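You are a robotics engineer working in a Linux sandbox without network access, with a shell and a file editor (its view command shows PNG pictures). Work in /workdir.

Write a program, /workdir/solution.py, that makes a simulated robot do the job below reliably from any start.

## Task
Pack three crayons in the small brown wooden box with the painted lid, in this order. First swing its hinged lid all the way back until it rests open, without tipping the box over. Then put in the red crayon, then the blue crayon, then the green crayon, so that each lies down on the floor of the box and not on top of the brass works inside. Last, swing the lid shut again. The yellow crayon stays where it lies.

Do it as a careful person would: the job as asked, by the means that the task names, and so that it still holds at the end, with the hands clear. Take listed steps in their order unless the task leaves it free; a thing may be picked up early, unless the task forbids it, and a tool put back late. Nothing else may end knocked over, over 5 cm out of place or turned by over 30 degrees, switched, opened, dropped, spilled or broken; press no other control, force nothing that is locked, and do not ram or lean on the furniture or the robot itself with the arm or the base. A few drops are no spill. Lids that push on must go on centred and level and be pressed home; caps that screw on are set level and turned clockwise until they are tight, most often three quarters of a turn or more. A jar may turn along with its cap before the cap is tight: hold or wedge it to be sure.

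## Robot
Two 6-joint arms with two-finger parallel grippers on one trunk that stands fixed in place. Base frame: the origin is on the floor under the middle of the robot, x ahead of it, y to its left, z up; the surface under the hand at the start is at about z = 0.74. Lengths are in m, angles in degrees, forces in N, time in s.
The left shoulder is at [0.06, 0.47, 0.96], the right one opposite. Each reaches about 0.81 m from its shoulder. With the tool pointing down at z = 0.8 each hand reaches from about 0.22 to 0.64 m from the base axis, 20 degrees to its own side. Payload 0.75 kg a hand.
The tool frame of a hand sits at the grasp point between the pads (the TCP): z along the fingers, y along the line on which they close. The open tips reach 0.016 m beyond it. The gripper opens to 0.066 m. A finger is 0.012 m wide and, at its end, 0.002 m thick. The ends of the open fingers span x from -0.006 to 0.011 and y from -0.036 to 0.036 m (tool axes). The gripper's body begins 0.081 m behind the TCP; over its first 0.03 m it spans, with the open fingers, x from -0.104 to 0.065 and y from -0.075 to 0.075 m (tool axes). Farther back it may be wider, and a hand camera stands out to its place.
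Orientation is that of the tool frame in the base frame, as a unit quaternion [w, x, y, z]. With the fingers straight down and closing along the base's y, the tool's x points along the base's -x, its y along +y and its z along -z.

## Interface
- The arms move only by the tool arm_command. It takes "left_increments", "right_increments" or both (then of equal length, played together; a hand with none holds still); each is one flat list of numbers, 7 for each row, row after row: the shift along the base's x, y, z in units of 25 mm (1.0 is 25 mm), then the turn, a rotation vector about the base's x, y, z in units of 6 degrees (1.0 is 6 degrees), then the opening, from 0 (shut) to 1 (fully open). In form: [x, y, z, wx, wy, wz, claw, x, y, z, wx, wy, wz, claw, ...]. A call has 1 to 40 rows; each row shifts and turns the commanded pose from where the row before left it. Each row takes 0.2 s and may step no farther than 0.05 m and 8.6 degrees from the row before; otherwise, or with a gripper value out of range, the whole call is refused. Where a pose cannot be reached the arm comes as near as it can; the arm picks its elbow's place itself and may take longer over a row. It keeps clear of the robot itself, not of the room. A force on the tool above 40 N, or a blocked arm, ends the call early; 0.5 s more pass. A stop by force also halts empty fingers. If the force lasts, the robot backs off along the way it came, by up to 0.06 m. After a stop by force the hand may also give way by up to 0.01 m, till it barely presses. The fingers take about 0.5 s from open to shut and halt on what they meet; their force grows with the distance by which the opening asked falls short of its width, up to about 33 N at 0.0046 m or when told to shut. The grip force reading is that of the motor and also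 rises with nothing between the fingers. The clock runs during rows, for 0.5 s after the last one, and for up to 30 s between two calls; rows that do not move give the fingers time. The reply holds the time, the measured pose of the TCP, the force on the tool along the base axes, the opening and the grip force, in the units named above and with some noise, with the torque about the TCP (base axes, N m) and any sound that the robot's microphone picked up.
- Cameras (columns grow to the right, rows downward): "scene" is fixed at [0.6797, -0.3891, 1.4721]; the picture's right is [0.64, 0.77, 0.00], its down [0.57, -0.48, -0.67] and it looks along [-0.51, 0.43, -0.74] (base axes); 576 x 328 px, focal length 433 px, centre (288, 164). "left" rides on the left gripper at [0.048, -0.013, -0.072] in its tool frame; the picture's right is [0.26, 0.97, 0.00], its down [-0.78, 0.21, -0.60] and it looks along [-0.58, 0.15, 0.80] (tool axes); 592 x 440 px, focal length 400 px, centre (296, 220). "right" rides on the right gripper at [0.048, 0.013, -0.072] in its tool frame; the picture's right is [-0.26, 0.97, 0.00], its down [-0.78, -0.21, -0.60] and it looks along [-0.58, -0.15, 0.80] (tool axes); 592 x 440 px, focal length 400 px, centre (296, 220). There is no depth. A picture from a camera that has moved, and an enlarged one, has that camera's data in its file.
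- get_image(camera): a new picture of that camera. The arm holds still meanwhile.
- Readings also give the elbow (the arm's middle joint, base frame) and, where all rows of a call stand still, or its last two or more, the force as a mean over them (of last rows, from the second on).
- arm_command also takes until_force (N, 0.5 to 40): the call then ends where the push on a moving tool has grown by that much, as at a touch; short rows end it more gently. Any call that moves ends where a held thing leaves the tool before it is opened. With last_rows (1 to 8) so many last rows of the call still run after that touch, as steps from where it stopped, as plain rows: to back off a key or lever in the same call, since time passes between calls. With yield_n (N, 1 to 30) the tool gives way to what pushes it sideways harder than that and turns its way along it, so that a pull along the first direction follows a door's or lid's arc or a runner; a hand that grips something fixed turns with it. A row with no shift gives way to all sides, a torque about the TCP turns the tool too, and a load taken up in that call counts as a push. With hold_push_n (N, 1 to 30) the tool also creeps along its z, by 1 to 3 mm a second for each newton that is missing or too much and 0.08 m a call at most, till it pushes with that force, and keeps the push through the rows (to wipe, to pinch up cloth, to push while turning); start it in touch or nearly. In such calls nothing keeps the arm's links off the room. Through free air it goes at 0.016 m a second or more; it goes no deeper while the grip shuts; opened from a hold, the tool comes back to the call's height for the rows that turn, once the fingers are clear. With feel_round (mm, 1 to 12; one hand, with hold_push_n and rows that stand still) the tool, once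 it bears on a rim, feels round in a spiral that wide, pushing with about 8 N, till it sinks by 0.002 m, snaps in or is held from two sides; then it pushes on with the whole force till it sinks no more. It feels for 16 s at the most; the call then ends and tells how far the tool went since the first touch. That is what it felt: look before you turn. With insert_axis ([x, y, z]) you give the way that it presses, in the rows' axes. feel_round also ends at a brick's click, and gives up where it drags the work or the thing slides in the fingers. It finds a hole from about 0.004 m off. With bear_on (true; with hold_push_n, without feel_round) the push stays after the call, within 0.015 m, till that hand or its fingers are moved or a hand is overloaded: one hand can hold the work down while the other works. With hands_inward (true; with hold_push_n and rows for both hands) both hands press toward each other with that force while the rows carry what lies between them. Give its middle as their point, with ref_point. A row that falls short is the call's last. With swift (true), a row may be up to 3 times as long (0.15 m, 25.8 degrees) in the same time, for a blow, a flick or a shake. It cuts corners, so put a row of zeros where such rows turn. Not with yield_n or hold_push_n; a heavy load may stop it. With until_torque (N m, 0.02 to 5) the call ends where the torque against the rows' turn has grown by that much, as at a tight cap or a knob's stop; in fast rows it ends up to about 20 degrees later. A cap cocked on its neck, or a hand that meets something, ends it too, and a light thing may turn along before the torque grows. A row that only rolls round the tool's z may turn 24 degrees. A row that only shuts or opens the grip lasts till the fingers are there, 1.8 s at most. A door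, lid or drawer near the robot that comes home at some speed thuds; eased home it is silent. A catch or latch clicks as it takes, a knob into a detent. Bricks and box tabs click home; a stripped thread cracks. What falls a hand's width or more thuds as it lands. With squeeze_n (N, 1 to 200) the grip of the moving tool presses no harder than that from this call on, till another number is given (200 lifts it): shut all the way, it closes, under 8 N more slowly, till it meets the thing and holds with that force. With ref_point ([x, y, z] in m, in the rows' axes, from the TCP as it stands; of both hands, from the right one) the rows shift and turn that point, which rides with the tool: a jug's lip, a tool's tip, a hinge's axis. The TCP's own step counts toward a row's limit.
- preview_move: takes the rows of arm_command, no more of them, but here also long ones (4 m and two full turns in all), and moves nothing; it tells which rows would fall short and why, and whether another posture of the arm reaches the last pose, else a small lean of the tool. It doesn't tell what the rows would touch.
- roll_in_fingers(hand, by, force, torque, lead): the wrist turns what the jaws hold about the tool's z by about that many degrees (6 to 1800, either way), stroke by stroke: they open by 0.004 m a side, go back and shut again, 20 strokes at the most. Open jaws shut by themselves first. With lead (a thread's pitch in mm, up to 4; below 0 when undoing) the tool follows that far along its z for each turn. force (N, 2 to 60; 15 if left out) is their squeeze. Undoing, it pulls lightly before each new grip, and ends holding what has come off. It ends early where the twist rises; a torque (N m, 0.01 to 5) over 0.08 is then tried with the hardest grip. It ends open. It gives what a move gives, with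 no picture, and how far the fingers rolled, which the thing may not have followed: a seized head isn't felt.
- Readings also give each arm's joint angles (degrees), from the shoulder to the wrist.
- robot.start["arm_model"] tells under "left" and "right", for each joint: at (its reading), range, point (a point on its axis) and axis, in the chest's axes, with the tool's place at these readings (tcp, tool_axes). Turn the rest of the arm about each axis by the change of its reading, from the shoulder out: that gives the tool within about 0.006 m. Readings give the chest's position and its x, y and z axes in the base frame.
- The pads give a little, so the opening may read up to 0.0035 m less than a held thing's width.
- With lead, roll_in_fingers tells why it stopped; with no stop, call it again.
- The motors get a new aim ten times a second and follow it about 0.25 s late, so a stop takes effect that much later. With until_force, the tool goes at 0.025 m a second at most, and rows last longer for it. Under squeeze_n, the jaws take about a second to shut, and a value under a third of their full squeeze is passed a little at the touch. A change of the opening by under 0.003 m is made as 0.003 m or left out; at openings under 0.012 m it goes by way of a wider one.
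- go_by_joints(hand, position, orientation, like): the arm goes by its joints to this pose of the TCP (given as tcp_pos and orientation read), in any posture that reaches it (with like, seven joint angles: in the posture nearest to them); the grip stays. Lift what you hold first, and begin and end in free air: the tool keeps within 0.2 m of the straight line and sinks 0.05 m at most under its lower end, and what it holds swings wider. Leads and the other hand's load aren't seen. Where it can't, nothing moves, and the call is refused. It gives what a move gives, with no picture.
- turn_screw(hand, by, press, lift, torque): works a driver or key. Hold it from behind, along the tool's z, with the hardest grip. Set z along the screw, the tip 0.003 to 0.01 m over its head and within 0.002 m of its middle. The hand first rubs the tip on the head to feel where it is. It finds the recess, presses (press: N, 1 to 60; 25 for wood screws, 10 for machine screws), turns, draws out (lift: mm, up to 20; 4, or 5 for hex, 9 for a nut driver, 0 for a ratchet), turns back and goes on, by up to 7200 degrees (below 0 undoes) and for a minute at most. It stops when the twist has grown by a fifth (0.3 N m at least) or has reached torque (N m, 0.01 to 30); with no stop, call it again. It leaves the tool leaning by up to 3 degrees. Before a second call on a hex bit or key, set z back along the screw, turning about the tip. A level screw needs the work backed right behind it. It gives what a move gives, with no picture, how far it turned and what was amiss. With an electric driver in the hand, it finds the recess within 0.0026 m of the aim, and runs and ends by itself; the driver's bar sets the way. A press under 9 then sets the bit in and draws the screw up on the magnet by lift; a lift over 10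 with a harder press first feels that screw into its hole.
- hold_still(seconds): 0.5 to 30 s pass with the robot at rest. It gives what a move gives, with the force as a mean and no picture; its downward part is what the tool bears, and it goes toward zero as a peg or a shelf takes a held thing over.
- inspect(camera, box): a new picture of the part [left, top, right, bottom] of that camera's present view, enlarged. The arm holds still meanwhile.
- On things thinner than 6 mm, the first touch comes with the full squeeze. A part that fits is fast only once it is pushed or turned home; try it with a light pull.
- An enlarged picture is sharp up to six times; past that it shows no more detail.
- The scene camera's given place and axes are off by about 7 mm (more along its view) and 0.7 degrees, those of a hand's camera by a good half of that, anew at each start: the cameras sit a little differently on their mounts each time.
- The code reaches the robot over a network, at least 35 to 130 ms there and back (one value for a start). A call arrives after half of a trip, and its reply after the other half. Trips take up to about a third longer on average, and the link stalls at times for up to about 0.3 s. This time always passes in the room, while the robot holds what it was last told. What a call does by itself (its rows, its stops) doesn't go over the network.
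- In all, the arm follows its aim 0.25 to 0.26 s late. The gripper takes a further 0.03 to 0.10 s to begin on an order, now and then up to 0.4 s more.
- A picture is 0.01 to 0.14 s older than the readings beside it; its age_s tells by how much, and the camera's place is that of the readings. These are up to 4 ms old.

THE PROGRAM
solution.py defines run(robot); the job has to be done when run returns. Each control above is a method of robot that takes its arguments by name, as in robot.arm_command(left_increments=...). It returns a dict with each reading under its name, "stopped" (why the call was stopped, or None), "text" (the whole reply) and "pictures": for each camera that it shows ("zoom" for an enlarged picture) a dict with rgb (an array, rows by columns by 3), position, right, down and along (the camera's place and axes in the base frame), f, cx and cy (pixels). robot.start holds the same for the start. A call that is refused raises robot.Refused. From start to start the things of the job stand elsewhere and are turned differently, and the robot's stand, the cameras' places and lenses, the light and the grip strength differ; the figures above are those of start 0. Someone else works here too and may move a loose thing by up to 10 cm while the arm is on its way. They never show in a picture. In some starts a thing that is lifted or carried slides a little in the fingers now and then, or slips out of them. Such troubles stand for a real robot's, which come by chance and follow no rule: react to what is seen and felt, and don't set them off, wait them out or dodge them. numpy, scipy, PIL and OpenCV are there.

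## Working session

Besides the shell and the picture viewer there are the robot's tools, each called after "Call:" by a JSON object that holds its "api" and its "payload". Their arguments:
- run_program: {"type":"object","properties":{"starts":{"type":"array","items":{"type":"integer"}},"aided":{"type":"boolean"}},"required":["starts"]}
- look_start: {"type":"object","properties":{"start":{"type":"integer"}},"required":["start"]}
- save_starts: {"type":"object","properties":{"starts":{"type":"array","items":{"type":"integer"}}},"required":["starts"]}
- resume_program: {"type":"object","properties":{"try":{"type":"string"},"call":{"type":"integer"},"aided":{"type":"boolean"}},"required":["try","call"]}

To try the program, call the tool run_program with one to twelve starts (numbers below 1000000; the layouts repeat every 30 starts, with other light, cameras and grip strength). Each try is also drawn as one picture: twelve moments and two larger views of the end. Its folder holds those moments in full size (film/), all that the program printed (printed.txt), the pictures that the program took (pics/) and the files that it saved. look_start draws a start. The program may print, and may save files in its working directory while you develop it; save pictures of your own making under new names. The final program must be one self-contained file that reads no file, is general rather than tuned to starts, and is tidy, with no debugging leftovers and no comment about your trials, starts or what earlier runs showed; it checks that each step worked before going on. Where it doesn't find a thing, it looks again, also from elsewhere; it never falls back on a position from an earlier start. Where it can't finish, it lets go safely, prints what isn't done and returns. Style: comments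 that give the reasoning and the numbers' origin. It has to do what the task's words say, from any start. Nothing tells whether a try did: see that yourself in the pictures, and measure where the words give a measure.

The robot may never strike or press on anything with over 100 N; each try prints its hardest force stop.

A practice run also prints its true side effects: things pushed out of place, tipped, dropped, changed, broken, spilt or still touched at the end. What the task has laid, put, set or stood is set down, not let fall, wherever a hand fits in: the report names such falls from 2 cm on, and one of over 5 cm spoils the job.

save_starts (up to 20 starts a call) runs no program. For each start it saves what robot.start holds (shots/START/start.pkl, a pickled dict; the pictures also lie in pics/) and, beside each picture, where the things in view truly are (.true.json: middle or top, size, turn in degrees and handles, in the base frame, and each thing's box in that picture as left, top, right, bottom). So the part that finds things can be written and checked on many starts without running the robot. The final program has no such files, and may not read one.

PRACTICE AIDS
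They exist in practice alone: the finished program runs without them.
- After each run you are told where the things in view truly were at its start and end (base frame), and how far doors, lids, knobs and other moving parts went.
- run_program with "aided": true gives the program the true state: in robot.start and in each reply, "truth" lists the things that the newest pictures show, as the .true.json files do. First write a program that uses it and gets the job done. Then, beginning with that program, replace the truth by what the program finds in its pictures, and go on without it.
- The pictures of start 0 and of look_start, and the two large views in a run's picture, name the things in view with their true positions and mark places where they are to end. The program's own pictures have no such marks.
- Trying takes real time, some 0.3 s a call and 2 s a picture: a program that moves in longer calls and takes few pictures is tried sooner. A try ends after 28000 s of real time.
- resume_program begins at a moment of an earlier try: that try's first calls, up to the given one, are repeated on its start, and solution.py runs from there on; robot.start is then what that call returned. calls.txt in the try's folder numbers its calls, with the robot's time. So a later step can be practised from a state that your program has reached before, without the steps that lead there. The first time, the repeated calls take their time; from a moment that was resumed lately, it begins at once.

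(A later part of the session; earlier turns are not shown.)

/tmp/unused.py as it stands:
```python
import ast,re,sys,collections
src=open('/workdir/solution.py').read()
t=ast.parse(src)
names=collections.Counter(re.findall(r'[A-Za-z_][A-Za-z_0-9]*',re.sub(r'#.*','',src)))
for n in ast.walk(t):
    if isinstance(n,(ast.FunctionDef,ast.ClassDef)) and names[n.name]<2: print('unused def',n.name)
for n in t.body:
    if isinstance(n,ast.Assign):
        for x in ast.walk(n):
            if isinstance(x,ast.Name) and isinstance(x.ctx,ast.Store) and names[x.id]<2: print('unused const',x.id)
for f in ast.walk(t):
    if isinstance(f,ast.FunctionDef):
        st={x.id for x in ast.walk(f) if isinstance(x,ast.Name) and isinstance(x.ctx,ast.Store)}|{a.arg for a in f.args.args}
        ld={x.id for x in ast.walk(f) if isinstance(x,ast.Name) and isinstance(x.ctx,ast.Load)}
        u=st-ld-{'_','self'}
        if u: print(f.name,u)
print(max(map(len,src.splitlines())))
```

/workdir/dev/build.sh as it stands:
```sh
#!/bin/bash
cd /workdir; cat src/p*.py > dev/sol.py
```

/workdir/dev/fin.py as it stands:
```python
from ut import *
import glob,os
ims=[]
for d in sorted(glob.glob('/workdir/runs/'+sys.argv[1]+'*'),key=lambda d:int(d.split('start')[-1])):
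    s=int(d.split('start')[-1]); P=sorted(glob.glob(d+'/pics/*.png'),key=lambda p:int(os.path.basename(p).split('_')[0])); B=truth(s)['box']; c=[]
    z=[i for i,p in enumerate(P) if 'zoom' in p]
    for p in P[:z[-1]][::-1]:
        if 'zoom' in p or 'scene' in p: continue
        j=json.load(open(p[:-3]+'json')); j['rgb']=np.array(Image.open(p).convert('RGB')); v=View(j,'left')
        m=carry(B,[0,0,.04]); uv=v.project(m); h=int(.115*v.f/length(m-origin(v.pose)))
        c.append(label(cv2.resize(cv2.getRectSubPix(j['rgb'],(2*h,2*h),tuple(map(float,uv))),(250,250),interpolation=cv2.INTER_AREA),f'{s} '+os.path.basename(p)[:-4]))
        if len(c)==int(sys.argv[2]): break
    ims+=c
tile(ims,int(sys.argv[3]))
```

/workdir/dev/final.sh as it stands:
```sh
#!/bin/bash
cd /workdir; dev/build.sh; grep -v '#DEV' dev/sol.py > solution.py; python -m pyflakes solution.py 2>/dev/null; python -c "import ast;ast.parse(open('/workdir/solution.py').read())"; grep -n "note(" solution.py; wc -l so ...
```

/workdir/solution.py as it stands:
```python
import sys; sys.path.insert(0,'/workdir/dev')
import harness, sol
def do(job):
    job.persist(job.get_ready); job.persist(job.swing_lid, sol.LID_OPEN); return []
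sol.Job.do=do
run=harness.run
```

```bash
cd /workdir/dev; for r in ../runs/054*; do echo == $r; grep -E "tab width|retry|plan lid|track [lr]|pushed|##|  push right" $r/notes.txt | awk '/tab width/{p=1} p' | cut -c1-110; done
```

```text
== ../runs/054_start10307
 22 tab width 0.0384 miss [-0.1 -0.8 -0.7] 0.2 F [10.4 10.2 -0.1]
 30 track right 2 0.785 box [580 -44 35] lid 41.8 /[42.1] err [-1.7 0.2] -0.1
 30    push right 1.07 [-36 -58 -169 -61 -25 -42 -68 -6 4 -28]
 30    push right 1.2 [-33 -56 24 -53 -37 -51 -57 16 1 -35]
 30 plan lid False right 1.07 41.8 100
 39 pushed miss [0.2 -1.6 -1] 0.5 F [-6.4 -11.8 5]
 45 track right 2 1.11 box [578 -41 33] lid 96.0 /[95.3] err [-3 1.4] 0.3
 45    push right 0.0688 [13 -31 118 -14 -36 9 -32 5 -4 -36]
 45 plan lid False right 0.0688 96 100
 53 pushed miss [1.6 -2.2 2.2] 0.3 F [-18.9 -21.9 -1.6]
 59 track right 2 1.22 box [577 -40 33] lid 100.4 /[100] err [-2.7 1.8] -0.2
== ../runs/054_start11027
 23 tab width 0.038 miss [-0.8 -3.9 -1.9] 0.6 F [21.6 18.1 0.1]
 31 track right 2 0.932 box [579 -46 34] lid 45.3 /[45.5] err [-0.2 0.3] -0.1
 31    push right 0.963 [-36 -56 -167 -53 -30 -45 -55 9 5 -27]
 31    push right 0.843 [-41 -56 -172 -52 -31 -26 -59 13 2 -26]
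 31 plan lid False right 0.963 45.3 100
 40 pushed miss [1.3 -1.1 -1.1] 0.5 F [-7.9 -14.5 3.2]
 46 track right 2 1.26 box [576 -40 32] lid 93.5 /[92.7] err [-1.2 2.3] 0.8
 46    push right 0.071 [10 -30 -54 -18 -30 7 -30 4 -5 -29]
 46 plan lid False right 0.071 93.5 100
 54 pushed miss [2.2 -0.2 4] 0.5 F [-6.3 -7.6 2.7]
 60 track right 2 1.25 box [576 -39 31] lid 100.7 /[100] err [-0.9 2.3] 0.5
== ../runs/054_start3437
 22 tab width 0.0383 miss [-1.7 -2 -0.6] 0.6 F [11.9 9.5 0.1]
 30 track right 2 0.868 box [582 -43 34] lid 42.2 /[41.7] err [-1 -2.3] 0.0
 30    push right 0.915 [-40 -57 -169 -55 -38 -27 -62 26 3 -25]
 30    push right 1.1 [-38 -58 5 -52 -37 -50 -61 6 2 -32]
 30 plan lid False right 0.915 42.2 100
 39 pushed miss [0.1 -3.3 -1.4] 0.7 F [-8.7 -14.8 4.7]
 45 track right 2 1.18 box [581 -42 34] lid 97.9 /[97.1] err [-2 -0.5] -0.4
 45    push right 0.0709 [12 -33 122 -15 -27 12 -30 2 -3 -27]
 45 plan lid False right 0.0709 97.9 100
 53 pushed miss [2.5 -3.2 0.9] 0.6 F [-19.1 -21.4 -1.3]
 59 track right 2 1.17 box [581 -41 34] lid 100.6 /[100] err [-1.8 -0.5] -0.5
```

```bash
cd /workdir; dev/final.sh; python /tmp/unused.py; md5sum solution.py; sed -n '/def plan_lid/,/def approach_box/p' solution.py
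```

```text
2248 solution.py
121
72221f582fcd77d84e22aa4efab2b6cb  solution.py
    def plan_lid(self, goal):
        """The next part of the lid's way: cost, hand, tool poses, whether by the tab, and the end angle."""
        angle, room = self.belief.lid(), self.room()
        ways, options = [], []
        if goal < angle or angle > LID_AJAR:
            ways += [(False, goal), (False, (angle + goal) / 2)]
        if goal > angle and angle < LID_RAISED - 15 * DEG:
            ways += [(True, LID_RAISED)]
        for extra, (pinch, end) in enumerate(ways):
            for hand in sorted(nearer_first(origin(room.box)), key=lambda hand: hand != self.surveyor):
                cost, tools = (plan_pinch if pinch else plan_push)(room, hand, angle, end)
                options.append((cost + 0.5 * extra + 0.3 * (hand != self.surveyor), hand, tools, pinch, end))
                if cost < 0.5:
                    return options[-1]
        return min(options, key=first)

    def make_sure_of_lid(self):
        if self.lid_range:
            self.survey_box(self.surveyor or nearer_first(origin(self.belief.box()))[0], 5.0)

    def swing_lid(self, goal):
        """Tell whether the lid is at the goal; if not, take it a part of the way."""
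        self.make_sure_of_lid()
        # Pictures tell the angle to about a degree, so a lid that seems just short of open gets a second push.
        slack = 2 * DEG if self.pushed_from > 90 * DEG else 0.5 * DEG
        if self.belief.lid() > LID_OPEN - slack if goal else self.belief.lid() < 1.2 * DEG:
            return True
        cost, hand, tools, pinch, end = self.plan_lid(goal)
        if hand != self.surveyor:
            self.survey_box(hand)
        elif cost > TOO_COSTLY:
            raise Setback("no hand can get at the lid")
        else:
            (self.pinch_lid if pinch else self.push_lid)(hand, tools, self.belief.lid(), end)
        return False

    def approach_box(self, hand, tool, opening=None):
```

Call:
{"api": "run_program", "payload": {"starts": [11030,11031,11032,11033,11034,11035,11036,11037,11038,11039]}}

```text
start 11030: the program ran to its end; ended at 619 s after 222 calls; force stops 0; side effects: none; picture: runs/055_start11030/film.png
truly, at the start (base frame, m): music box lid middle [0.449, 0.0, 0.816], turned to -0.0 degrees (shut 0.0, open 100.0); wax crayon middle [0.286, -0.232, 0.745], turned -166.0 degrees; music box middle [0.448, 0.001, 0.775], turned 52.0 degrees; wax crayon middle [0.288, 0.129, 0.745], turned 35.0 degrees; wax crayon middle [0.308, 0.029, 0.745], turned 3.0 degrees; sewing run button middle [0.555, -0.26, 0.93], slid to -0.0 (shut 0.0, open 0.003); music box crank middle [0.493, 0.088, 0.769], turned to -0.0 degrees (shut 0.0, open 360.0); wax crayon middle [0.38, 0.27, 0.745], turned 90.0 degrees; sewing needle bar middle [0.604, -0.255, 0.875], slid to 0.0004 (shut 0.0, open 0.022); presser foot middle [0.621, -0.214, 0.858], slid to 0.0003 (shut 0.0, open 0.016); wool ball middle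 [0.533, 0.274, 0.764], turned 91.0 degrees; sewing machine middle [0.602, -0.365, 0.876], turned -90.0 degrees; wool ball middle [0.532, 0.368, 0.767], turned 90.0 degrees
truly, at the end (base frame, m): music box lid middle [0.449, 0.0, 0.816], turned to -0.0 degrees (shut 0.0, open 100.0); music box middle [0.448, 0.0, 0.775], turned 51.0 degrees; wax crayon middle [0.416, 0.026, 0.765], turned 140.0 degrees; wax crayon middle [0.483, -0.022, 0.765], turned 141.0 degrees; stitch dial middle [0.535, -0.515, 0.9], turned to 0.0 degrees (shut 0.0, open 180.0); sewing run button middle [0.555, -0.26, 0.93], slid to -0.0 (shut 0.0, open 0.003); sewing hand wheel middle [0.61, -0.584, 0.945], turned to 0.0 degrees (shut 0.0, open 360.0); sewing machine middle [0.602, -0.365, 0.876], turned -90.0 degrees; wax crayon middle [0.38, 0.27, 0.745], turned 90.0 degrees; sewing machine switch middle [0.506, -0.515, 0.77], turned to -10.0 degrees (shut -10.0, open 10.0); cotton patch middle [0.42, 0.55, 0.74], its own corners [[0.32, 0.65, 0.74], [0.32, 0.45, 0.74], [0.52, 0.45, 0.74], [0.52, 0.65, 0.74]], 100% lying open; wool ball middle [0.532, 0.368, 0.767], turned 90.0 degrees; cotton reel middle [0.44, -0.65, 0.762], turned 90.0 degrees; wool ball middle [0.533, 0.274, 0.764], turned 91.0 degrees; presser foot middle [0.621, -0.214, 0.858], slid to 0.0003 (shut 0.0, open 0.016); wool winder crank middle [0.628, 0.405, 0.795], turned to 0.0 degrees (shut 0.0, open 360.0)
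truly, parts that move: music box lid turns from 0 (shut) to 100 (open) degrees: -0 at the start, -0 to 100 on the way, -0 at the end; sewing run button slides from 0 (shut) to 3 (open) mm: -0 at the start, -0 to -0 on the way, -0 at the end; music box crank turns from 0 (shut) to 360 (open) degrees: -0 at the start, -0.2 to -0 on the way, -0.2 at the end; sewing needle bar slides from 0 (shut) to 22 (open) mm: 0.4 at the start, 0.4 to 0.4 on the way, 0.4 at the end; presser foot slides from 0 (shut) to 16 (open) mm: 0.3 at the start, 0.3 to 0.3 on the way, 0.3 at the end; wool winder crank turns from 0 (shut) to 360 (open) degrees: 0 at the start, 0 to 0 on the way, 0 at the end; stitch dial turns from 0 (shut) to 180 (open) degrees: 0 at the start, 0 to 0 on the way, 0 at the end; sewing hand wheel turns from 0 (shut) to 360 (open) degrees: 0 at the start, 0 to 0 on the way, 0 at the end
Done: find the box
Done: open the lid
Done: pack the red crayon
Done: pack the blue crayon
Done: pack the green crayon
Done: shut the lid

start 11031: the program ran to its end; ended at 617 s after 209 calls; force stops 0; side effects: none; picture: runs/055_start11031/film.png
truly, at the start (base frame, m): music box lid middle [0.532, -0.002, 0.816], turned to -0.0 degrees (shut 0.0, open 100.0); wax crayon middle [0.258, -0.102, 0.745], turned -6.0 degrees; music box middle [0.531, -0.003, 0.775], turned 146.0 degrees; wax crayon middle [0.324, 0.201, 0.745], turned 6.0 degrees; wax crayon middle [0.257, 0.186, 0.745], turned 164.0 degrees; sewing run button middle [0.505, -0.21, 0.93], slid to -0.0 (shut 0.0, open 0.003); presser foot middle [0.571, -0.164, 0.858], slid to 0.0003 (shut 0.0, open 0.016); music box crank middle [0.441, 0.036, 0.769], turned to -0.0 degrees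 (shut 0.0, open 360.0); wax crayon middle [0.33, 0.32, 0.745], turned 90.0 degrees; wool ball middle [0.483, 0.324, 0.764], turned 91.0 degrees; sewing machine middle [0.552, -0.315, 0.876], turned -90.0 degrees; wool ball middle [0.482, 0.418, 0.767], turned 90.0 degrees; bobbin winder middle [0.56, -0.44, 1.014], slid to 0.0 (shut 0.0, open 0.02); winder cone middle [0.63, 0.4, 0.825], turned to 0.0 degrees (shut 0.0, open 360.0); stitch dial middle [0.485, -0.465, 0.9], turned to 0.0 degrees (shut 0.0, open 180.0); wool winder crank middle [0.578, 0.455, 0.795], turned to 0.0 degrees (shut 0.0, open 360.0)
truly, at the end (base frame, m): music box lid middle [0.525, 0.0, 0.816], turned to -0.0 degrees (shut 0.0, open 100.0); wax crayon middle [0.469, 0.036, 0.765], turned -32.0 degrees; music box middle [0.524, -0.001, 0.775], turned 148.0 degrees; wax crayon middle [0.5, -0.035, 0.765], turned 57.0 degrees; stitch dial middle [0.485, -0.465, 0.9], turned to 0.0 degrees (shut 0.0, open 180.0); bobbin winder middle [0.56, -0.44, 1.014], slid to 0.0 (shut 0.0, open 0.02); wax crayon middle [0.33, 0.32, 0.745], turned 90.0 degrees; sewing machine middle [0.552, -0.315, 0.876], turned -90.0 degrees; sewing machine switch middle [0.456, -0.465, 0.77], turned to -10.0 degrees (shut -10.0, open 10.0); cotton reel middle [0.39, -0.6, 0.762], turned 90.0 degrees; sewing needle bar middle [0.554, -0.205, 0.875], slid to 0.0004 (shut 0.0, open 0.022); cotton reel middle [0.44, -0.6, 0.762], turned 90.0 degrees; presser foot middle [0.571, -0.164, 0.858], slid to 0.0003 (shut 0.0, open 0.016)
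truly, parts that move: music box lid turns from 0 (shut) to 100 (open) degrees: -0 at the start, -0 to 100 on the way, -0 at the end; sewing run button slides from 0 (shut) to 3 (open) mm: -0 at the start, -0 to -0 on the way, -0 at the end; presser foot slides from 0 (shut) to 16 (open) mm: 0.3 at the start, 0.3 to 0.3 on the way, 0.3 at the end; music box crank turns from 0 (shut) to 360 (open) degrees: -0 at the start, -0.1 to -0 on the way, -0.1 at the end; bobbin winder slides from 0 (shut) to 20 (open) mm: 0 at the start, 0 to 0 on the way, 0 at the end; winder cone turns from 0 (shut) to 360 (open) degrees: 0 at the start, 0 to 0 on the way, 0 at the end; stitch dial turns from 0 (shut) to 180 (open) degrees: 0 at the start, 0 to 0 on the way, 0 at the end; wool winder crank turns from 0 (shut) to 360 (open) degrees: 0 at the start, 0 to 0 on the way, 0 at the end
Done: find the box
Done: open the lid
Done: pack the red crayon
Done: pack the blue crayon
Done: pack the green crayon
Done: shut the lid

start 11032: the program ran to its end; ended at 549 s after 189 calls; force stops 0; side effects: none; picture: runs/055_start11032/film.png
truly, at the start (base frame, m): music box lid middle [0.428, 0.103, 0.816], turned to -0.0 degrees (shut 0.0, open 100.0); wax crayon middle [0.333, -0.116, 0.745], turned -38.0 degrees; music box middle [0.429, 0.103, 0.775], turned -102.0 degrees; wax crayon middle [0.301, 0.149, 0.745], turned 22.0 degrees; wax crayon middle [0.341, -0.033, 0.745], turned -68.0 degrees; sewing run button middle [0.505, -0.21, 0.93], slid to -0.0 (shut 0.0, open 0.003); music box crank middle [0.426, 0.005, 0.769], turned to -0.0 degrees (shut 0.0, open 360.0); presser foot middle [0.571, -0.164, 0.858], slid to 0.0003 (shut 0.0, open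 0.016); wax crayon middle [0.33, 0.32, 0.745], turned 90.0 degrees; wool ball middle [0.483, 0.324, 0.764], turned 91.0 degrees; wool ball middle [0.482, 0.418, 0.767], turned 90.0 degrees; sewing machine middle [0.552, -0.315, 0.876], turned -90.0 degrees
truly, at the end (base frame, m): music box lid middle [0.429, 0.103, 0.816], turned to -0.0 degrees (shut 0.0, open 100.0); wax crayon middle [0.416, 0.038, 0.765], turned 79.0 degrees; music box middle [0.43, 0.103, 0.775], turned -101.0 degrees; wax crayon middle [0.39, 0.112, 0.765], turned 170.0 degrees; stitch dial middle [0.485, -0.465, 0.9], turned to 0.0 degrees (shut 0.0, open 180.0); bobbin winder middle [0.56, -0.44, 1.014], slid to 0.0 (shut 0.0, open 0.02); sewing hand wheel middle [0.56, -0.534, 0.945], turned to 0.0 degrees (shut 0.0, open 360.0); sewing machine middle [0.552, -0.315, 0.876], turned -90.0 degrees; sewing machine switch middle [0.456, -0.465, 0.77], turned to -10.0 degrees (shut -10.0, open 10.0); wax crayon middle [0.33, 0.32, 0.745], turned 90.0 degrees; wool ball middle [0.482, 0.418, 0.767], turned 90.0 degrees; wool ball middle [0.483, 0.324, 0.764], turned 91.0 degrees; cotton reel middle [0.39, -0.6, 0.762], turned 90.0 degrees; cotton reel middle [0.44, -0.6, 0.762], turned 90.0 degrees; cotton patch middle [0.37, 0.6, 0.74], its own corners [[0.27, 0.7, 0.74], [0.27, 0.5, 0.74], [0.47, 0.5, 0.74], [0.47, 0.7, 0.74]], 100% lying open; wool winder crank middle [0.578, 0.455, 0.795], turned to 0.0 degrees (shut 0.0, open 360.0)
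truly, parts that move: music box lid turns from 0 (shut) to 100 (open) degrees: -0 at the start, -0 to 100 on the way, -0 at the end; sewing run button slides from 0 (shut) to 3 (open) mm: -0 at the start, -0 to -0 on the way, -0 at the end; music box crank turns from 0 (shut) to 360 (open) degrees: -0 at the start, -0.1 to -0 on the way, -0.1 at the end; presser foot slides from 0 (shut) to 16 (open) mm: 0.3 at the start, 0.3 to 0.3 on the way, 0.3 at the end; wool winder crank turns from 0 (shut) to 360 (open) degrees: 0 at the start, 0 to 0 on the way, 0 at the end; winder cone turns from 0 (shut) to 360 (open) degrees: 0 at the start, 0 to 0 on the way, 0 at the end; stitch dial turns from 0 (shut) to 180 (open) degrees: 0 at the start, 0 to 0 on the way, 0 at the end; bobbin winder slides from 0 (shut) to 20 (open) mm: 0 at the start, 0 to 0 on the way, 0 at the end
Done: find the box
Done: open the lid
Done: pack the red crayon
Done: pack the blue crayon
Done: pack the green crayon
Done: shut the lid

start 11033: the program ran to its end; ended at 657 s after 220 calls; force stops 0; side effects: none; picture: runs/055_start11033/film.png
truly, at the start (base frame, m): music box lid middle [0.552, 0.008, 0.816], turned to -0.0 degrees (shut 0.0, open 100.0); wax crayon middle [0.316, -0.111, 0.745], turned -56.0 degrees; music box middle [0.551, 0.009, 0.775], turned 38.0 degrees; wax crayon middle [0.42, 0.154, 0.745], turned -48.0 degrees; wax crayon middle [0.298, 0.124, 0.745], turned 50.0 degrees; wax crayon middle [0.38, 0.27, 0.745], turned 90.0 degrees; sewing run button middle [0.555, -0.26, 0.93], slid to -0.0 (shut 0.0, open 0.003); wool ball middle [0.533, 0.274, 0.764], turned 91.0 degrees; music box crank middle [0.616, 0.082, 0.769], turned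 to -0.0 degrees (shut 0.0, open 360.0); wool ball middle [0.532, 0.368, 0.767], turned 90.0 degrees; presser foot middle [0.621, -0.214, 0.858], slid to 0.0003 (shut 0.0, open 0.016)
truly, at the end (base frame, m): music box lid middle [0.549, 0.016, 0.816], turned to -0.0 degrees (shut 0.0, open 100.0); wax crayon middle [0.494, -0.021, 0.765], turned -146.0 degrees; music box middle [0.549, 0.017, 0.775], turned 33.0 degrees; wax crayon middle [0.526, 0.05, 0.765], turned 122.0 degrees; wax crayon middle [0.575, -0.015, 0.765], turned 124.0 degrees; stitch dial middle [0.535, -0.515, 0.9], turned to 0.0 degrees (shut 0.0, open 180.0); sewing hand wheel middle [0.61, -0.584, 0.945], turned to 0.0 degrees (shut 0.0, open 360.0); sewing machine middle [0.602, -0.365, 0.876], turned -90.0 degrees; wax crayon middle [0.38, 0.27, 0.745], turned 90.0 degrees; sewing machine switch middle [0.506, -0.515, 0.77], turned to -10.0 degrees (shut -10.0, open 10.0); cotton patch middle [0.42, 0.55, 0.74], its own corners [[0.32, 0.65, 0.74], [0.32, 0.45, 0.74], [0.52, 0.45, 0.74], [0.52, 0.65, 0.74]], 100% lying open; wool ball middle [0.532, 0.368, 0.767], turned 90.0 degrees; cotton reel middle [0.44, -0.65, 0.762], turned 90.0 degrees; wool ball middle [0.533, 0.274, 0.764], turned 91.0 degrees; presser foot middle [0.621, -0.214, 0.858], slid to 0.0003 (shut 0.0, open 0.016)
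truly, parts that move: music box lid turns from 0 (shut) to 100 (open) degrees: -0 at the start, -0 to 100 on the way, -0 at the end; sewing run button slides from 0 (shut) to 3 (open) mm: -0 at the start, -0 to -0 on the way, -0 at the end; music box crank turns from 0 (shut) to 360 (open) degrees: -0 at the start, -0 to -0 on the way, -0 at the end; presser foot slides from 0 (shut) to 16 (open) mm: 0.3 at the start, 0.3 to 0.3 on the way, 0.3 at the end; wool winder crank turns from 0 (shut) to 360 (open) degrees: 0 at the start, 0 to 0 on the way, 0 at the end; sewing machine switch turns from -10 (shut) to 10 (open) degrees: -10 at the start, -10 to -10 on the way, -10 at the end; stitch dial turns from 0 (shut) to 180 (open) degrees: 0 at the start, 0 to 0 on the way, 0 at the end; bobbin winder slides from 0 (shut) to 20 (open) mm: 0 at the start, 0 to 0 on the way, 0 at the end
Done: find the box
Done: open the lid
Done: pack the red crayon
Done: pack the blue crayon
Done: pack the green crayon
Done: shut the lid

start 11034: the program ran to its end; ended at 593 s after 197 calls; force stops 0; side effects: none; picture: runs/055_start11034/film.png
truly, at the start (base frame, m): music box lid middle [0.496, 0.048, 0.816], turned to -0.0 degrees (shut 0.0, open 100.0); wax crayon middle [0.302, -0.24, 0.745], turned 53.0 degrees; music box middle [0.497, 0.047, 0.775], turned -139.0 degrees; wax crayon middle [0.34, 0.246, 0.745], turned 109.0 degrees; wax crayon middle [0.311, 0.111, 0.745], turned 175.0 degrees; sewing run button middle [0.505, -0.21, 0.93], slid to -0.0 (shut 0.0, open 0.003); music box crank middle [0.436, -0.029, 0.769], turned to -0.0 degrees (shut 0.0, open 360.0); presser foot middle [0.571, -0.164, 0.858], slid to 0.0003 (shut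 0.0, open 0.016); wax crayon middle [0.33, 0.32, 0.745], turned 90.0 degrees; wool ball middle [0.483, 0.324, 0.764], turned 91.0 degrees; sewing machine middle [0.552, -0.315, 0.876], turned -90.0 degrees
truly, at the end (base frame, m): music box lid middle [0.498, 0.047, 0.816], turned to -0.0 degrees (shut 0.0, open 100.0); wax crayon middle [0.548, 0.09, 0.765], turned 40.0 degrees; music box middle [0.499, 0.046, 0.775], turned -140.0 degrees; wax crayon middle [0.52, 0.011, 0.765], turned 129.0 degrees; wax crayon middle [0.47, 0.075, 0.765], turned 130.0 degrees; stitch dial middle [0.485, -0.465, 0.9], turned to 0.0 degrees (shut 0.0, open 180.0); bobbin winder middle [0.56, -0.44, 1.014], slid to 0.0 (shut 0.0, open 0.02); sewing hand wheel middle [0.56, -0.534, 0.945], turned to 0.0 degrees (shut 0.0, open 360.0); sewing run button middle [0.505, -0.21, 0.93], slid to -0.0 (shut 0.0, open 0.003); sewing machine middle [0.552, -0.315, 0.876], turned -90.0 degrees; sewing machine switch middle [0.456, -0.465, 0.77], turned to -10.0 degrees (shut -10.0, open 10.0); wax crayon middle [0.33, 0.32, 0.745], turned 90.0 degrees; cotton reel middle [0.39, -0.6, 0.762], turned 90.0 degrees; wool ball middle [0.483, 0.324, 0.764], turned 91.0 degrees; sewing needle bar middle [0.554, -0.205, 0.875], slid to 0.0004 (shut 0.0, open 0.022); cotton reel middle [0.44, -0.6, 0.762], turned 90.0 degrees
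truly, parts that move: music box lid turns from 0 (shut) to 100 (open) degrees: -0 at the start, -0 to 100 on the way, -0 at the end; sewing run button slides from 0 (shut) to 3 (open) mm: -0 at the start, -0 to -0 on the way, -0 at the end; music box crank turns from 0 (shut) to 360 (open) degrees: -0 at the start, -0 to -0 on the way, -0 at the end; presser foot slides from 0 (shut) to 16 (open) mm: 0.3 at the start, 0.3 to 0.3 on the way, 0.3 at the end; winder cone turns from 0 (shut) to 360 (open) degrees: 0 at the start, 0 to 0 on the way, 0 at the end; stitch dial turns from 0 (shut) to 180 (open) degrees: 0 at the start, 0 to 0 on the way, 0 at the end; sewing machine switch turns from -10 (shut) to 10 (open) degrees: -10 at the start, -10 to -10 on the way, -10 at the end; wool winder crank turns from 0 (shut) to 360 (open) degrees: 0 at the start, 0 to 0 on the way, 0 at the end
Done: find the box
Done: open the lid
Done: pack the red crayon
Done: pack the blue crayon
Done: pack the green crayon
Done: shut the lid

start 11035: the program ran to its end; ended at 575 s after 196 calls; force stops 0; side effects: none; picture: runs/055_start11035/film.png
truly, at the start (base frame, m): music box lid middle [0.569, 0.063, 0.816], turned to -0.0 degrees (shut 0.0, open 100.0); wax crayon middle [0.383, -0.16, 0.745], turned -87.0 degrees; music box middle [0.568, 0.062, 0.775], turned 143.0 degrees; wax crayon middle [0.29, 0.229, 0.745], turned -29.0 degrees; wax crayon middle [0.365, 0.156, 0.745], turned 5.0 degrees; sewing run button middle [0.555, -0.16, 0.93], slid to -0.0 (shut 0.0, open 0.003); music box crank middle [0.48, 0.105, 0.769], turned to -0.0 degrees (shut 0.0, open 360.0); presser foot middle [0.621, -0.114, 0.858], slid to 0.0003 (shut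 0.0, open 0.016); wax crayon middle [0.38, 0.37, 0.745], turned 90.0 degrees; sewing machine middle [0.602, -0.265, 0.876], turned -90.0 degrees; wool ball middle [0.533, 0.374, 0.764], turned 91.0 degrees
truly, at the end (base frame, m): music box lid middle [0.567, 0.061, 0.816], turned to -0.0 degrees (shut 0.0, open 100.0); music box middle [0.567, 0.06, 0.775], turned 147.0 degrees; wax crayon middle [0.542, 0.028, 0.765], turned 59.0 degrees; stitch dial middle [0.535, -0.415, 0.9], turned to 0.0 degrees (shut 0.0, open 180.0); bobbin winder middle [0.61, -0.39, 1.014], slid to 0.0 (shut 0.0, open 0.02); wax crayon middle [0.38, 0.37, 0.745], turned 90.0 degrees; sewing hand wheel middle [0.61, -0.484, 0.945], turned to 0.0 degrees (shut 0.0, open 360.0); cotton reel middle [0.44, -0.55, 0.762], turned 90.0 degrees; sewing machine switch middle [0.506, -0.415, 0.77], turned to -10.0 degrees (shut -10.0, open 10.0); wool ball middle [0.532, 0.468, 0.767], turned 90.0 degrees; wool ball middle [0.533, 0.374, 0.764], turned 91.0 degrees; sewing run button middle [0.555, -0.16, 0.93], slid to -0.0 (shut 0.0, open 0.003); cotton reel middle [0.49, -0.55, 0.762], turned 90.0 degrees; sewing machine middle [0.602, -0.265, 0.876], turned -90.0 degrees; cotton reel middle [0.54, -0.55, 0.762], turned 90.0 degrees
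truly, parts that move: music box lid turns from 0 (shut) to 100 (open) degrees: -0 at the start, -0 to 100 on the way, -0 at the end; sewing run button slides from 0 (shut) to 3 (open) mm: -0 at the start, -0 to -0 on the way, -0 at the end; music box crank turns from 0 (shut) to 360 (open) degrees: -0 at the start, -0 to -0 on the way, -0 at the end; presser foot slides from 0 (shut) to 16 (open) mm: 0.3 at the start, 0.3 to 0.3 on the way, 0.3 at the end; stitch dial turns from 0 (shut) to 180 (open) degrees: 0 at the start, 0 to 0 on the way, 0 at the end; bobbin winder slides from 0 (shut) to 20 (open) mm: 0 at the start, 0 to 0 on the way, 0 at the end; sewing hand wheel turns from 0 (shut) to 360 (open) degrees: 0 at the start, 0 to 0 on the way, 0 at the end; sewing machine switch turns from -10 (shut) to 10 (open) degrees: -10 at the start, -10 to -10 on the way, -10 at the end
Done: find the box
Done: open the lid
Done: pack the red crayon
Done: pack the blue crayon
Done: pack the green crayon
Done: shut the lid

start 11036: the program ran to its end; ended at 641 s after 208 calls; force stops 0; side effects: none; picture: runs/055_start11036/film.png
truly, at the start (base frame, m): music box lid middle [0.484, 0.105, 0.816], turned to -0.0 degrees (shut 0.0, open 100.0); wax crayon middle [0.305, -0.182, 0.745], turned -125.0 degrees; music box middle [0.483, 0.106, 0.775], turned 42.0 degrees; wax crayon middle [0.216, 0.323, 0.745], turned -66.0 degrees; wax crayon middle [0.221, 0.193, 0.745], turned 132.0 degrees; sewing run button middle [0.455, -0.16, 0.93], slid to -0.0 (shut 0.0, open 0.003); presser foot middle [0.521, -0.114, 0.858], slid to 0.0003 (shut 0.0, open 0.016); sewing machine middle [0.502, -0.265, 0.876], turned -90.0 degrees; wax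 crayon middle [0.28, 0.37, 0.745], turned 90.0 degrees; wool ball middle [0.433, 0.374, 0.764], turned 91.0 degrees
truly, at the end (base frame, m): music box lid middle [0.481, 0.105, 0.816], turned to -0.0 degrees (shut 0.0, open 100.0); wax crayon middle [0.43, 0.062, 0.765], turned -140.0 degrees; music box middle [0.48, 0.106, 0.775], turned 40.0 degrees; wax crayon middle [0.451, 0.133, 0.765], turned 129.0 degrees; bobbin winder middle [0.51, -0.39, 1.014], slid to 0.0 (shut 0.0, open 0.02); stitch dial middle [0.435, -0.415, 0.9], turned to 0.0 degrees (shut 0.0, open 180.0); sewing hand wheel middle [0.51, -0.484, 0.945], turned to 0.0 degrees (shut 0.0, open 360.0); sewing machine switch middle [0.406, -0.415, 0.77], turned to -10.0 degrees (shut -10.0, open 10.0); sewing machine middle [0.502, -0.265, 0.876], turned -90.0 degrees; wax crayon middle [0.28, 0.37, 0.745], turned 90.0 degrees; wool ball middle [0.432, 0.468, 0.767], turned 90.0 degrees; cotton reel middle [0.34, -0.55, 0.762], turned 90.0 degrees; wool ball middle [0.433, 0.374, 0.764], turned 91.0 degrees; cotton reel middle [0.39, -0.55, 0.762], turned 90.0 degrees; cotton reel middle [0.44, -0.55, 0.762], turned 90.0 degrees; wool winder crank middle [0.528, 0.505, 0.795], turned to 0.0 degrees (shut 0.0, open 360.0)
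truly, parts that move: music box lid turns from 0 (shut) to 100 (open) degrees: -0 at the start, -0 to 100 on the way, -0 at the end; sewing run button slides from 0 (shut) to 3 (open) mm: -0 at the start, -0 to -0 on the way, -0 at the end; presser foot slides from 0 (shut) to 16 (open) mm: 0.3 at the start, 0.3 to 0.3 on the way, 0.3 at the end; wool winder crank turns from 0 (shut) to 360 (open) degrees: 0 at the start, 0 to 0 on the way, 0 at the end; winder cone turns from 0 (shut) to 360 (open) degrees: 0 at the start, 0 to 0 on the way, 0 at the end; sewing machine switch turns from -10 (shut) to 10 (open) degrees: -10 at the start, -10 to -10 on the way, -10 at the end; bobbin winder slides from 0 (shut) to 20 (open) mm: 0 at the start, 0 to 0 on the way, 0 at the end; stitch dial turns from 0 (shut) to 180 (open) degrees: 0 at the start, 0 to 0 on the way, 0 at the end
Done: find the box
Done: open the lid
Done: pack the red crayon
Done: pack the blue crayon
Done: pack the green crayon
Done: shut the lid

start 11037: the program ran to its end; ended at 603 s after 195 calls; force stops 0; side effects: none; picture: runs/055_start11037/film.png
truly, at the start (base frame, m): music box lid middle [0.489, -0.062, 0.816], turned to -0.0 degrees (shut 0.0, open 100.0); wax crayon middle [0.321, -0.215, 0.745], turned -121.0 degrees; music box middle [0.489, -0.061, 0.775], turned 13.0 degrees; wax crayon middle [0.387, 0.189, 0.745], turned 123.0 degrees; wax crayon middle [0.316, 0.091, 0.745], turned -23.0 degrees; sewing run button middle [0.555, -0.26, 0.93], slid to -0.0 (shut 0.0, open 0.003); wax crayon middle [0.38, 0.27, 0.745], turned 90.0 degrees; wool ball middle [0.533, 0.274, 0.764], turned 91.0 degrees; presser foot middle [0.621, -0.214, 0.858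], slid to 0.0003 (shut 0.0, open 0.016); music box crank middle [0.578, -0.021, 0.769], turned to -0.0 degrees (shut 0.0, open 360.0); wool ball middle [0.532, 0.368, 0.767], turned 90.0 degrees; sewing machine middle [0.602, -0.365, 0.876], turned -90.0 degrees
truly, at the end (base frame, m): music box lid middle [0.488, -0.062, 0.816], turned to -0.0 degrees (shut 0.0, open 100.0); wax crayon middle [0.423, -0.078, 0.765], turned -167.0 degrees; music box middle [0.488, -0.061, 0.775], turned 13.0 degrees; wax crayon middle [0.478, -0.021, 0.765], turned 102.0 degrees; stitch dial middle [0.535, -0.515, 0.9], turned to 0.0 degrees (shut 0.0, open 180.0); sewing hand wheel middle [0.61, -0.584, 0.945], turned to 0.0 degrees (shut 0.0, open 360.0); wax crayon middle [0.38, 0.27, 0.745], turned 90.0 degrees; sewing machine middle [0.602, -0.365, 0.876], turned -90.0 degrees; cotton patch middle [0.42, 0.55, 0.74], its own corners [[0.32, 0.65, 0.74], [0.32, 0.45, 0.74], [0.52, 0.45, 0.74], [0.52, 0.65, 0.74]], 100% lying open; sewing machine switch middle [0.506, -0.515, 0.77], turned to -10.0 degrees (shut -10.0, open 10.0); wool ball middle [0.532, 0.368, 0.767], turned 90.0 degrees; cotton reel middle [0.44, -0.65, 0.762], turned 90.0 degrees; wool ball middle [0.533, 0.274, 0.764], turned 91.0 degrees; cotton reel middle [0.49, -0.65, 0.762], turned 90.0 degrees; wool winder crank middle [0.628, 0.405, 0.795], turned to 0.0 degrees (shut 0.0, open 360.0)
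truly, parts that move: music box lid turns from 0 (shut) to 100 (open) degrees: -0 at the start, -0 to 100 on the way, -0 at the end; sewing run button slides from 0 (shut) to 3 (open) mm: -0 at the start, -0 to -0 on the way, -0 at the end; presser foot slides from 0 (shut) to 16 (open) mm: 0.3 at the start, 0.3 to 0.3 on the way, 0.3 at the end; music box crank turns from 0 (shut) to 360 (open) degrees: -0 at the start, -0 to -0 on the way, -0 at the end; wool winder crank turns from 0 (shut) to 360 (open) degrees: 0 at the start, 0 to 0 on the way, 0 at the end; stitch dial turns from 0 (shut) to 180 (open) degrees: 0 at the start, 0 to 0 on the way, 0 at the end; sewing hand wheel turns from 0 (shut) to 360 (open) degrees: 0 at the start, 0 to 0 on the way, 0 at the end; sewing machine switch turns from -10 (shut) to 10 (open) degrees: -10 at the start, -10 to -10 on the way, -10 at the end
Done: find the box
Done: open the lid
Done: pack the red crayon
Done: pack the blue crayon
Done: pack the green crayon
Done: shut the lid

start 11038: the program ran to its end; ended at 590 s after 191 calls; force stops 0; side effects: none; picture: runs/055_start11038/film.png
truly, at the start (base frame, m): music box lid middle [0.438, 0.036, 0.816], turned to -0.0 degrees (shut 0.0, open 100.0); wax crayon middle [0.342, -0.285, 0.745], turned 13.0 degrees; music box middle [0.437, 0.035, 0.775], turned 133.0 degrees; wax crayon middle [0.306, 0.182, 0.745], turned -56.0 degrees; wax crayon middle [0.264, -0.011, 0.745], turned 5.0 degrees; sewing run button middle [0.505, -0.26, 0.93], slid to -0.0 (shut 0.0, open 0.003); music box crank middle [0.358, 0.093, 0.769], turned to -0.0 degrees (shut 0.0, open 360.0); wax crayon middle [0.33, 0.27, 0.745], turned 90.0 degrees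; presser foot middle [0.571, -0.214, 0.858], slid to 0.0003 (shut 0.0, open 0.016); wool ball middle [0.483, 0.274, 0.764], turned 91.0 degrees
truly, at the end (base frame, m): music box lid middle [0.439, 0.037, 0.816], turned to -0.0 degrees (shut 0.0, open 100.0); wax crayon middle [0.393, 0.085, 0.765], turned -46.0 degrees; music box middle [0.438, 0.036, 0.775], turned 134.0 degrees; wax crayon middle [0.473, 0.06, 0.765], turned 43.0 degrees; bobbin winder middle [0.56, -0.49, 1.014], slid to 0.0 (shut 0.0, open 0.02); stitch dial middle [0.485, -0.515, 0.9], turned to 0.0 degrees (shut 0.0, open 180.0); sewing hand wheel middle [0.56, -0.583, 0.945], turned to 0.0 degrees (shut 0.0, open 360.0); sewing machine middle [0.553, -0.365, 0.876], turned -90.0 degrees; sewing machine switch middle [0.456, -0.515, 0.77], turned to -10.0 degrees (shut -10.0, open 10.0); wool ball middle [0.481, 0.368, 0.767], turned 90.0 degrees; cotton patch middle [0.37, 0.55, 0.74], its own corners [[0.27, 0.65, 0.74], [0.27, 0.45, 0.74], [0.47, 0.45, 0.74], [0.47, 0.65, 0.74]], 100% lying open; wax crayon middle [0.33, 0.27, 0.745], turned 90.0 degrees; wool ball middle [0.483, 0.274, 0.764], turned 91.0 degrees; wool winder crank middle [0.578, 0.405, 0.795], turned to 0.0 degrees (shut 0.0, open 360.0); cotton reel middle [0.39, -0.65, 0.762], turned 90.0 degrees; winder cone middle [0.63, 0.35, 0.825], turned to 0.0 degrees (shut 0.0, open 360.0)
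truly, parts that move: music box lid turns from 0 (shut) to 100 (open) degrees: -0 at the start, -0 to 100 on the way, -0 at the end; sewing run button slides from 0 (shut) to 3 (open) mm: -0 at the start, -0 to -0 on the way, -0 at the end; music box crank turns from 0 (shut) to 360 (open) degrees: -0 at the start, -0 to -0 on the way, -0 at the end; presser foot slides from 0 (shut) to 16 (open) mm: 0.3 at the start, 0.3 to 0.3 on the way, 0.3 at the end; wool winder crank turns from 0 (shut) to 360 (open) degrees: 0 at the start, 0 to 0 on the way, 0 at the end; winder cone turns from 0 (shut) to 360 (open) degrees: 0 at the start, 0 to 0 on the way, 0 at the end; stitch dial turns from 0 (shut) to 180 (open) degrees: 0 at the start, 0 to 0 on the way, 0 at the end; bobbin winder slides from 0 (shut) to 20 (open) mm: 0 at the start, 0 to 0 on the way, 0 at the end
Done: find the box
Done: open the lid
Done: pack the red crayon
Done: pack the blue crayon
Done: pack the green crayon
Done: shut the lid

start 11039: the program ran to its end; ended at 527 s after 175 calls; force stops 0; side effects: none; picture: runs/055_start11039/film.png
truly, at the start (base frame, m): music box lid middle [0.368, -0.058, 0.816], turned to -0.0 degrees (shut 0.0, open 100.0); wax crayon middle [0.295, -0.26, 0.745], turned -106.0 degrees; music box middle [0.369, -0.058, 0.775], turned -76.0 degrees; wax crayon middle [0.267, 0.115, 0.745], turned 13.0 degrees; wax crayon middle [0.223, -0.142, 0.745], turned 45.0 degrees; sewing run button middle [0.455, -0.31, 0.93], slid to -0.0 (shut 0.0, open 0.003); wool ball middle [0.433, 0.224, 0.764], turned 91.0 degrees; wax crayon middle [0.28, 0.22, 0.745], turned 90.0 degrees; music box crank middle [0.41, -0.147, 0.769], turned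 to -0.0 degrees (shut 0.0, open 360.0); wool ball middle [0.432, 0.318, 0.767], turned 90.0 degrees; presser foot middle [0.521, -0.264, 0.858], slid to 0.0003 (shut 0.0, open 0.016); winder cone middle [0.58, 0.3, 0.825], turned to 0.0 degrees (shut 0.0, open 360.0); wool winder middle [0.58, 0.245, 0.765], turned -90.0 degrees; wool winder crank middle [0.528, 0.355, 0.795], turned to 0.0 degrees (shut 0.0, open 360.0); bobbin winder middle [0.51, -0.54, 1.014], slid to 0.0 (shut 0.0, open 0.02); sewing machine middle [0.502, -0.415, 0.876], turned -90.0 degrees
truly, at the end (base frame, m): music box lid middle [0.368, -0.057, 0.816], turned to -0.0 degrees (shut 0.0, open 100.0); wax crayon middle [0.351, 0.007, 0.765], turned 104.0 degrees; music box middle [0.369, -0.057, 0.775], turned -76.0 degrees; wax crayon middle [0.408, -0.042, 0.765], turned 15.0 degrees; wax crayon middle [0.33, -0.069, 0.765], turned -166.0 degrees; bobbin winder middle [0.51, -0.54, 1.014], slid to 0.0 (shut 0.0, open 0.02); stitch dial middle [0.435, -0.565, 0.9], turned to 0.0 degrees (shut 0.0, open 180.0); sewing machine middle [0.502, -0.415, 0.876], turned -90.0 degrees; presser foot middle [0.521, -0.264, 0.858], slid to 0.0003 (shut 0.0, open 0.016); sewing machine switch middle [0.406, -0.565, 0.77], turned to -10.0 degrees (shut -10.0, open 10.0); cotton patch middle [0.32, 0.5, 0.74], its own corners [[0.22, 0.6, 0.74], [0.22, 0.4, 0.74], [0.42, 0.4, 0.74], [0.42, 0.6, 0.74]], 100% lying open; wool ball middle [0.432, 0.318, 0.767], turned 90.0 degrees; wool winder crank middle [0.528, 0.355, 0.795], turned to 0.0 degrees (shut 0.0, open 360.0); wax crayon middle [0.28, 0.22, 0.745], turned 90.0 degrees; wool ball middle [0.433, 0.224, 0.764], turned 91.0 degrees; winder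 cone middle [0.58, 0.3, 0.825], turned to 0.0 degrees (shut 0.0, open 360.0)
truly, parts that move: music box lid turns from 0 (shut) to 100 (open) degrees: -0 at the start, -0 to 100 on the way, -0 at the end; sewing run button slides from 0 (shut) to 3 (open) mm: -0 at the start, -0 to -0 on the way, -0 at the end; music box crank turns from 0 (shut) to 360 (open) degrees: -0 at the start, -0 to -0 on the way, -0 at the end; presser foot slides from 0 (shut) to 16 (open) mm: 0.3 at the start, 0.3 to 0.3 on the way, 0.3 at the end; winder cone turns from 0 (shut) to 360 (open) degrees: 0 at the start, 0 to 0 on the way, 0 at the end; wool winder crank turns from 0 (shut) to 360 (open) degrees: 0 at the start, 0 to 0 on the way, 0 at the end; bobbin winder slides from 0 (shut) to 20 (open) mm: 0 at the start, 0 to 0 on the way, 0 at the end; sewing machine switch turns from -10 (shut) to 10 (open) degrees: -10 at the start, -10 to -10 on the way, -10 at the end
Done: find the box
Done: open the lid
Done: pack the red crayon
Done: pack the blue crayon
Done: pack the green crayon
Done: shut the lid
```

```bash
cd /workdir/dev; cp ../solution.py solution_055.py; OMP_NUM_THREADS=1 python fin.py 055 2 4
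```

```text
(no output)
```

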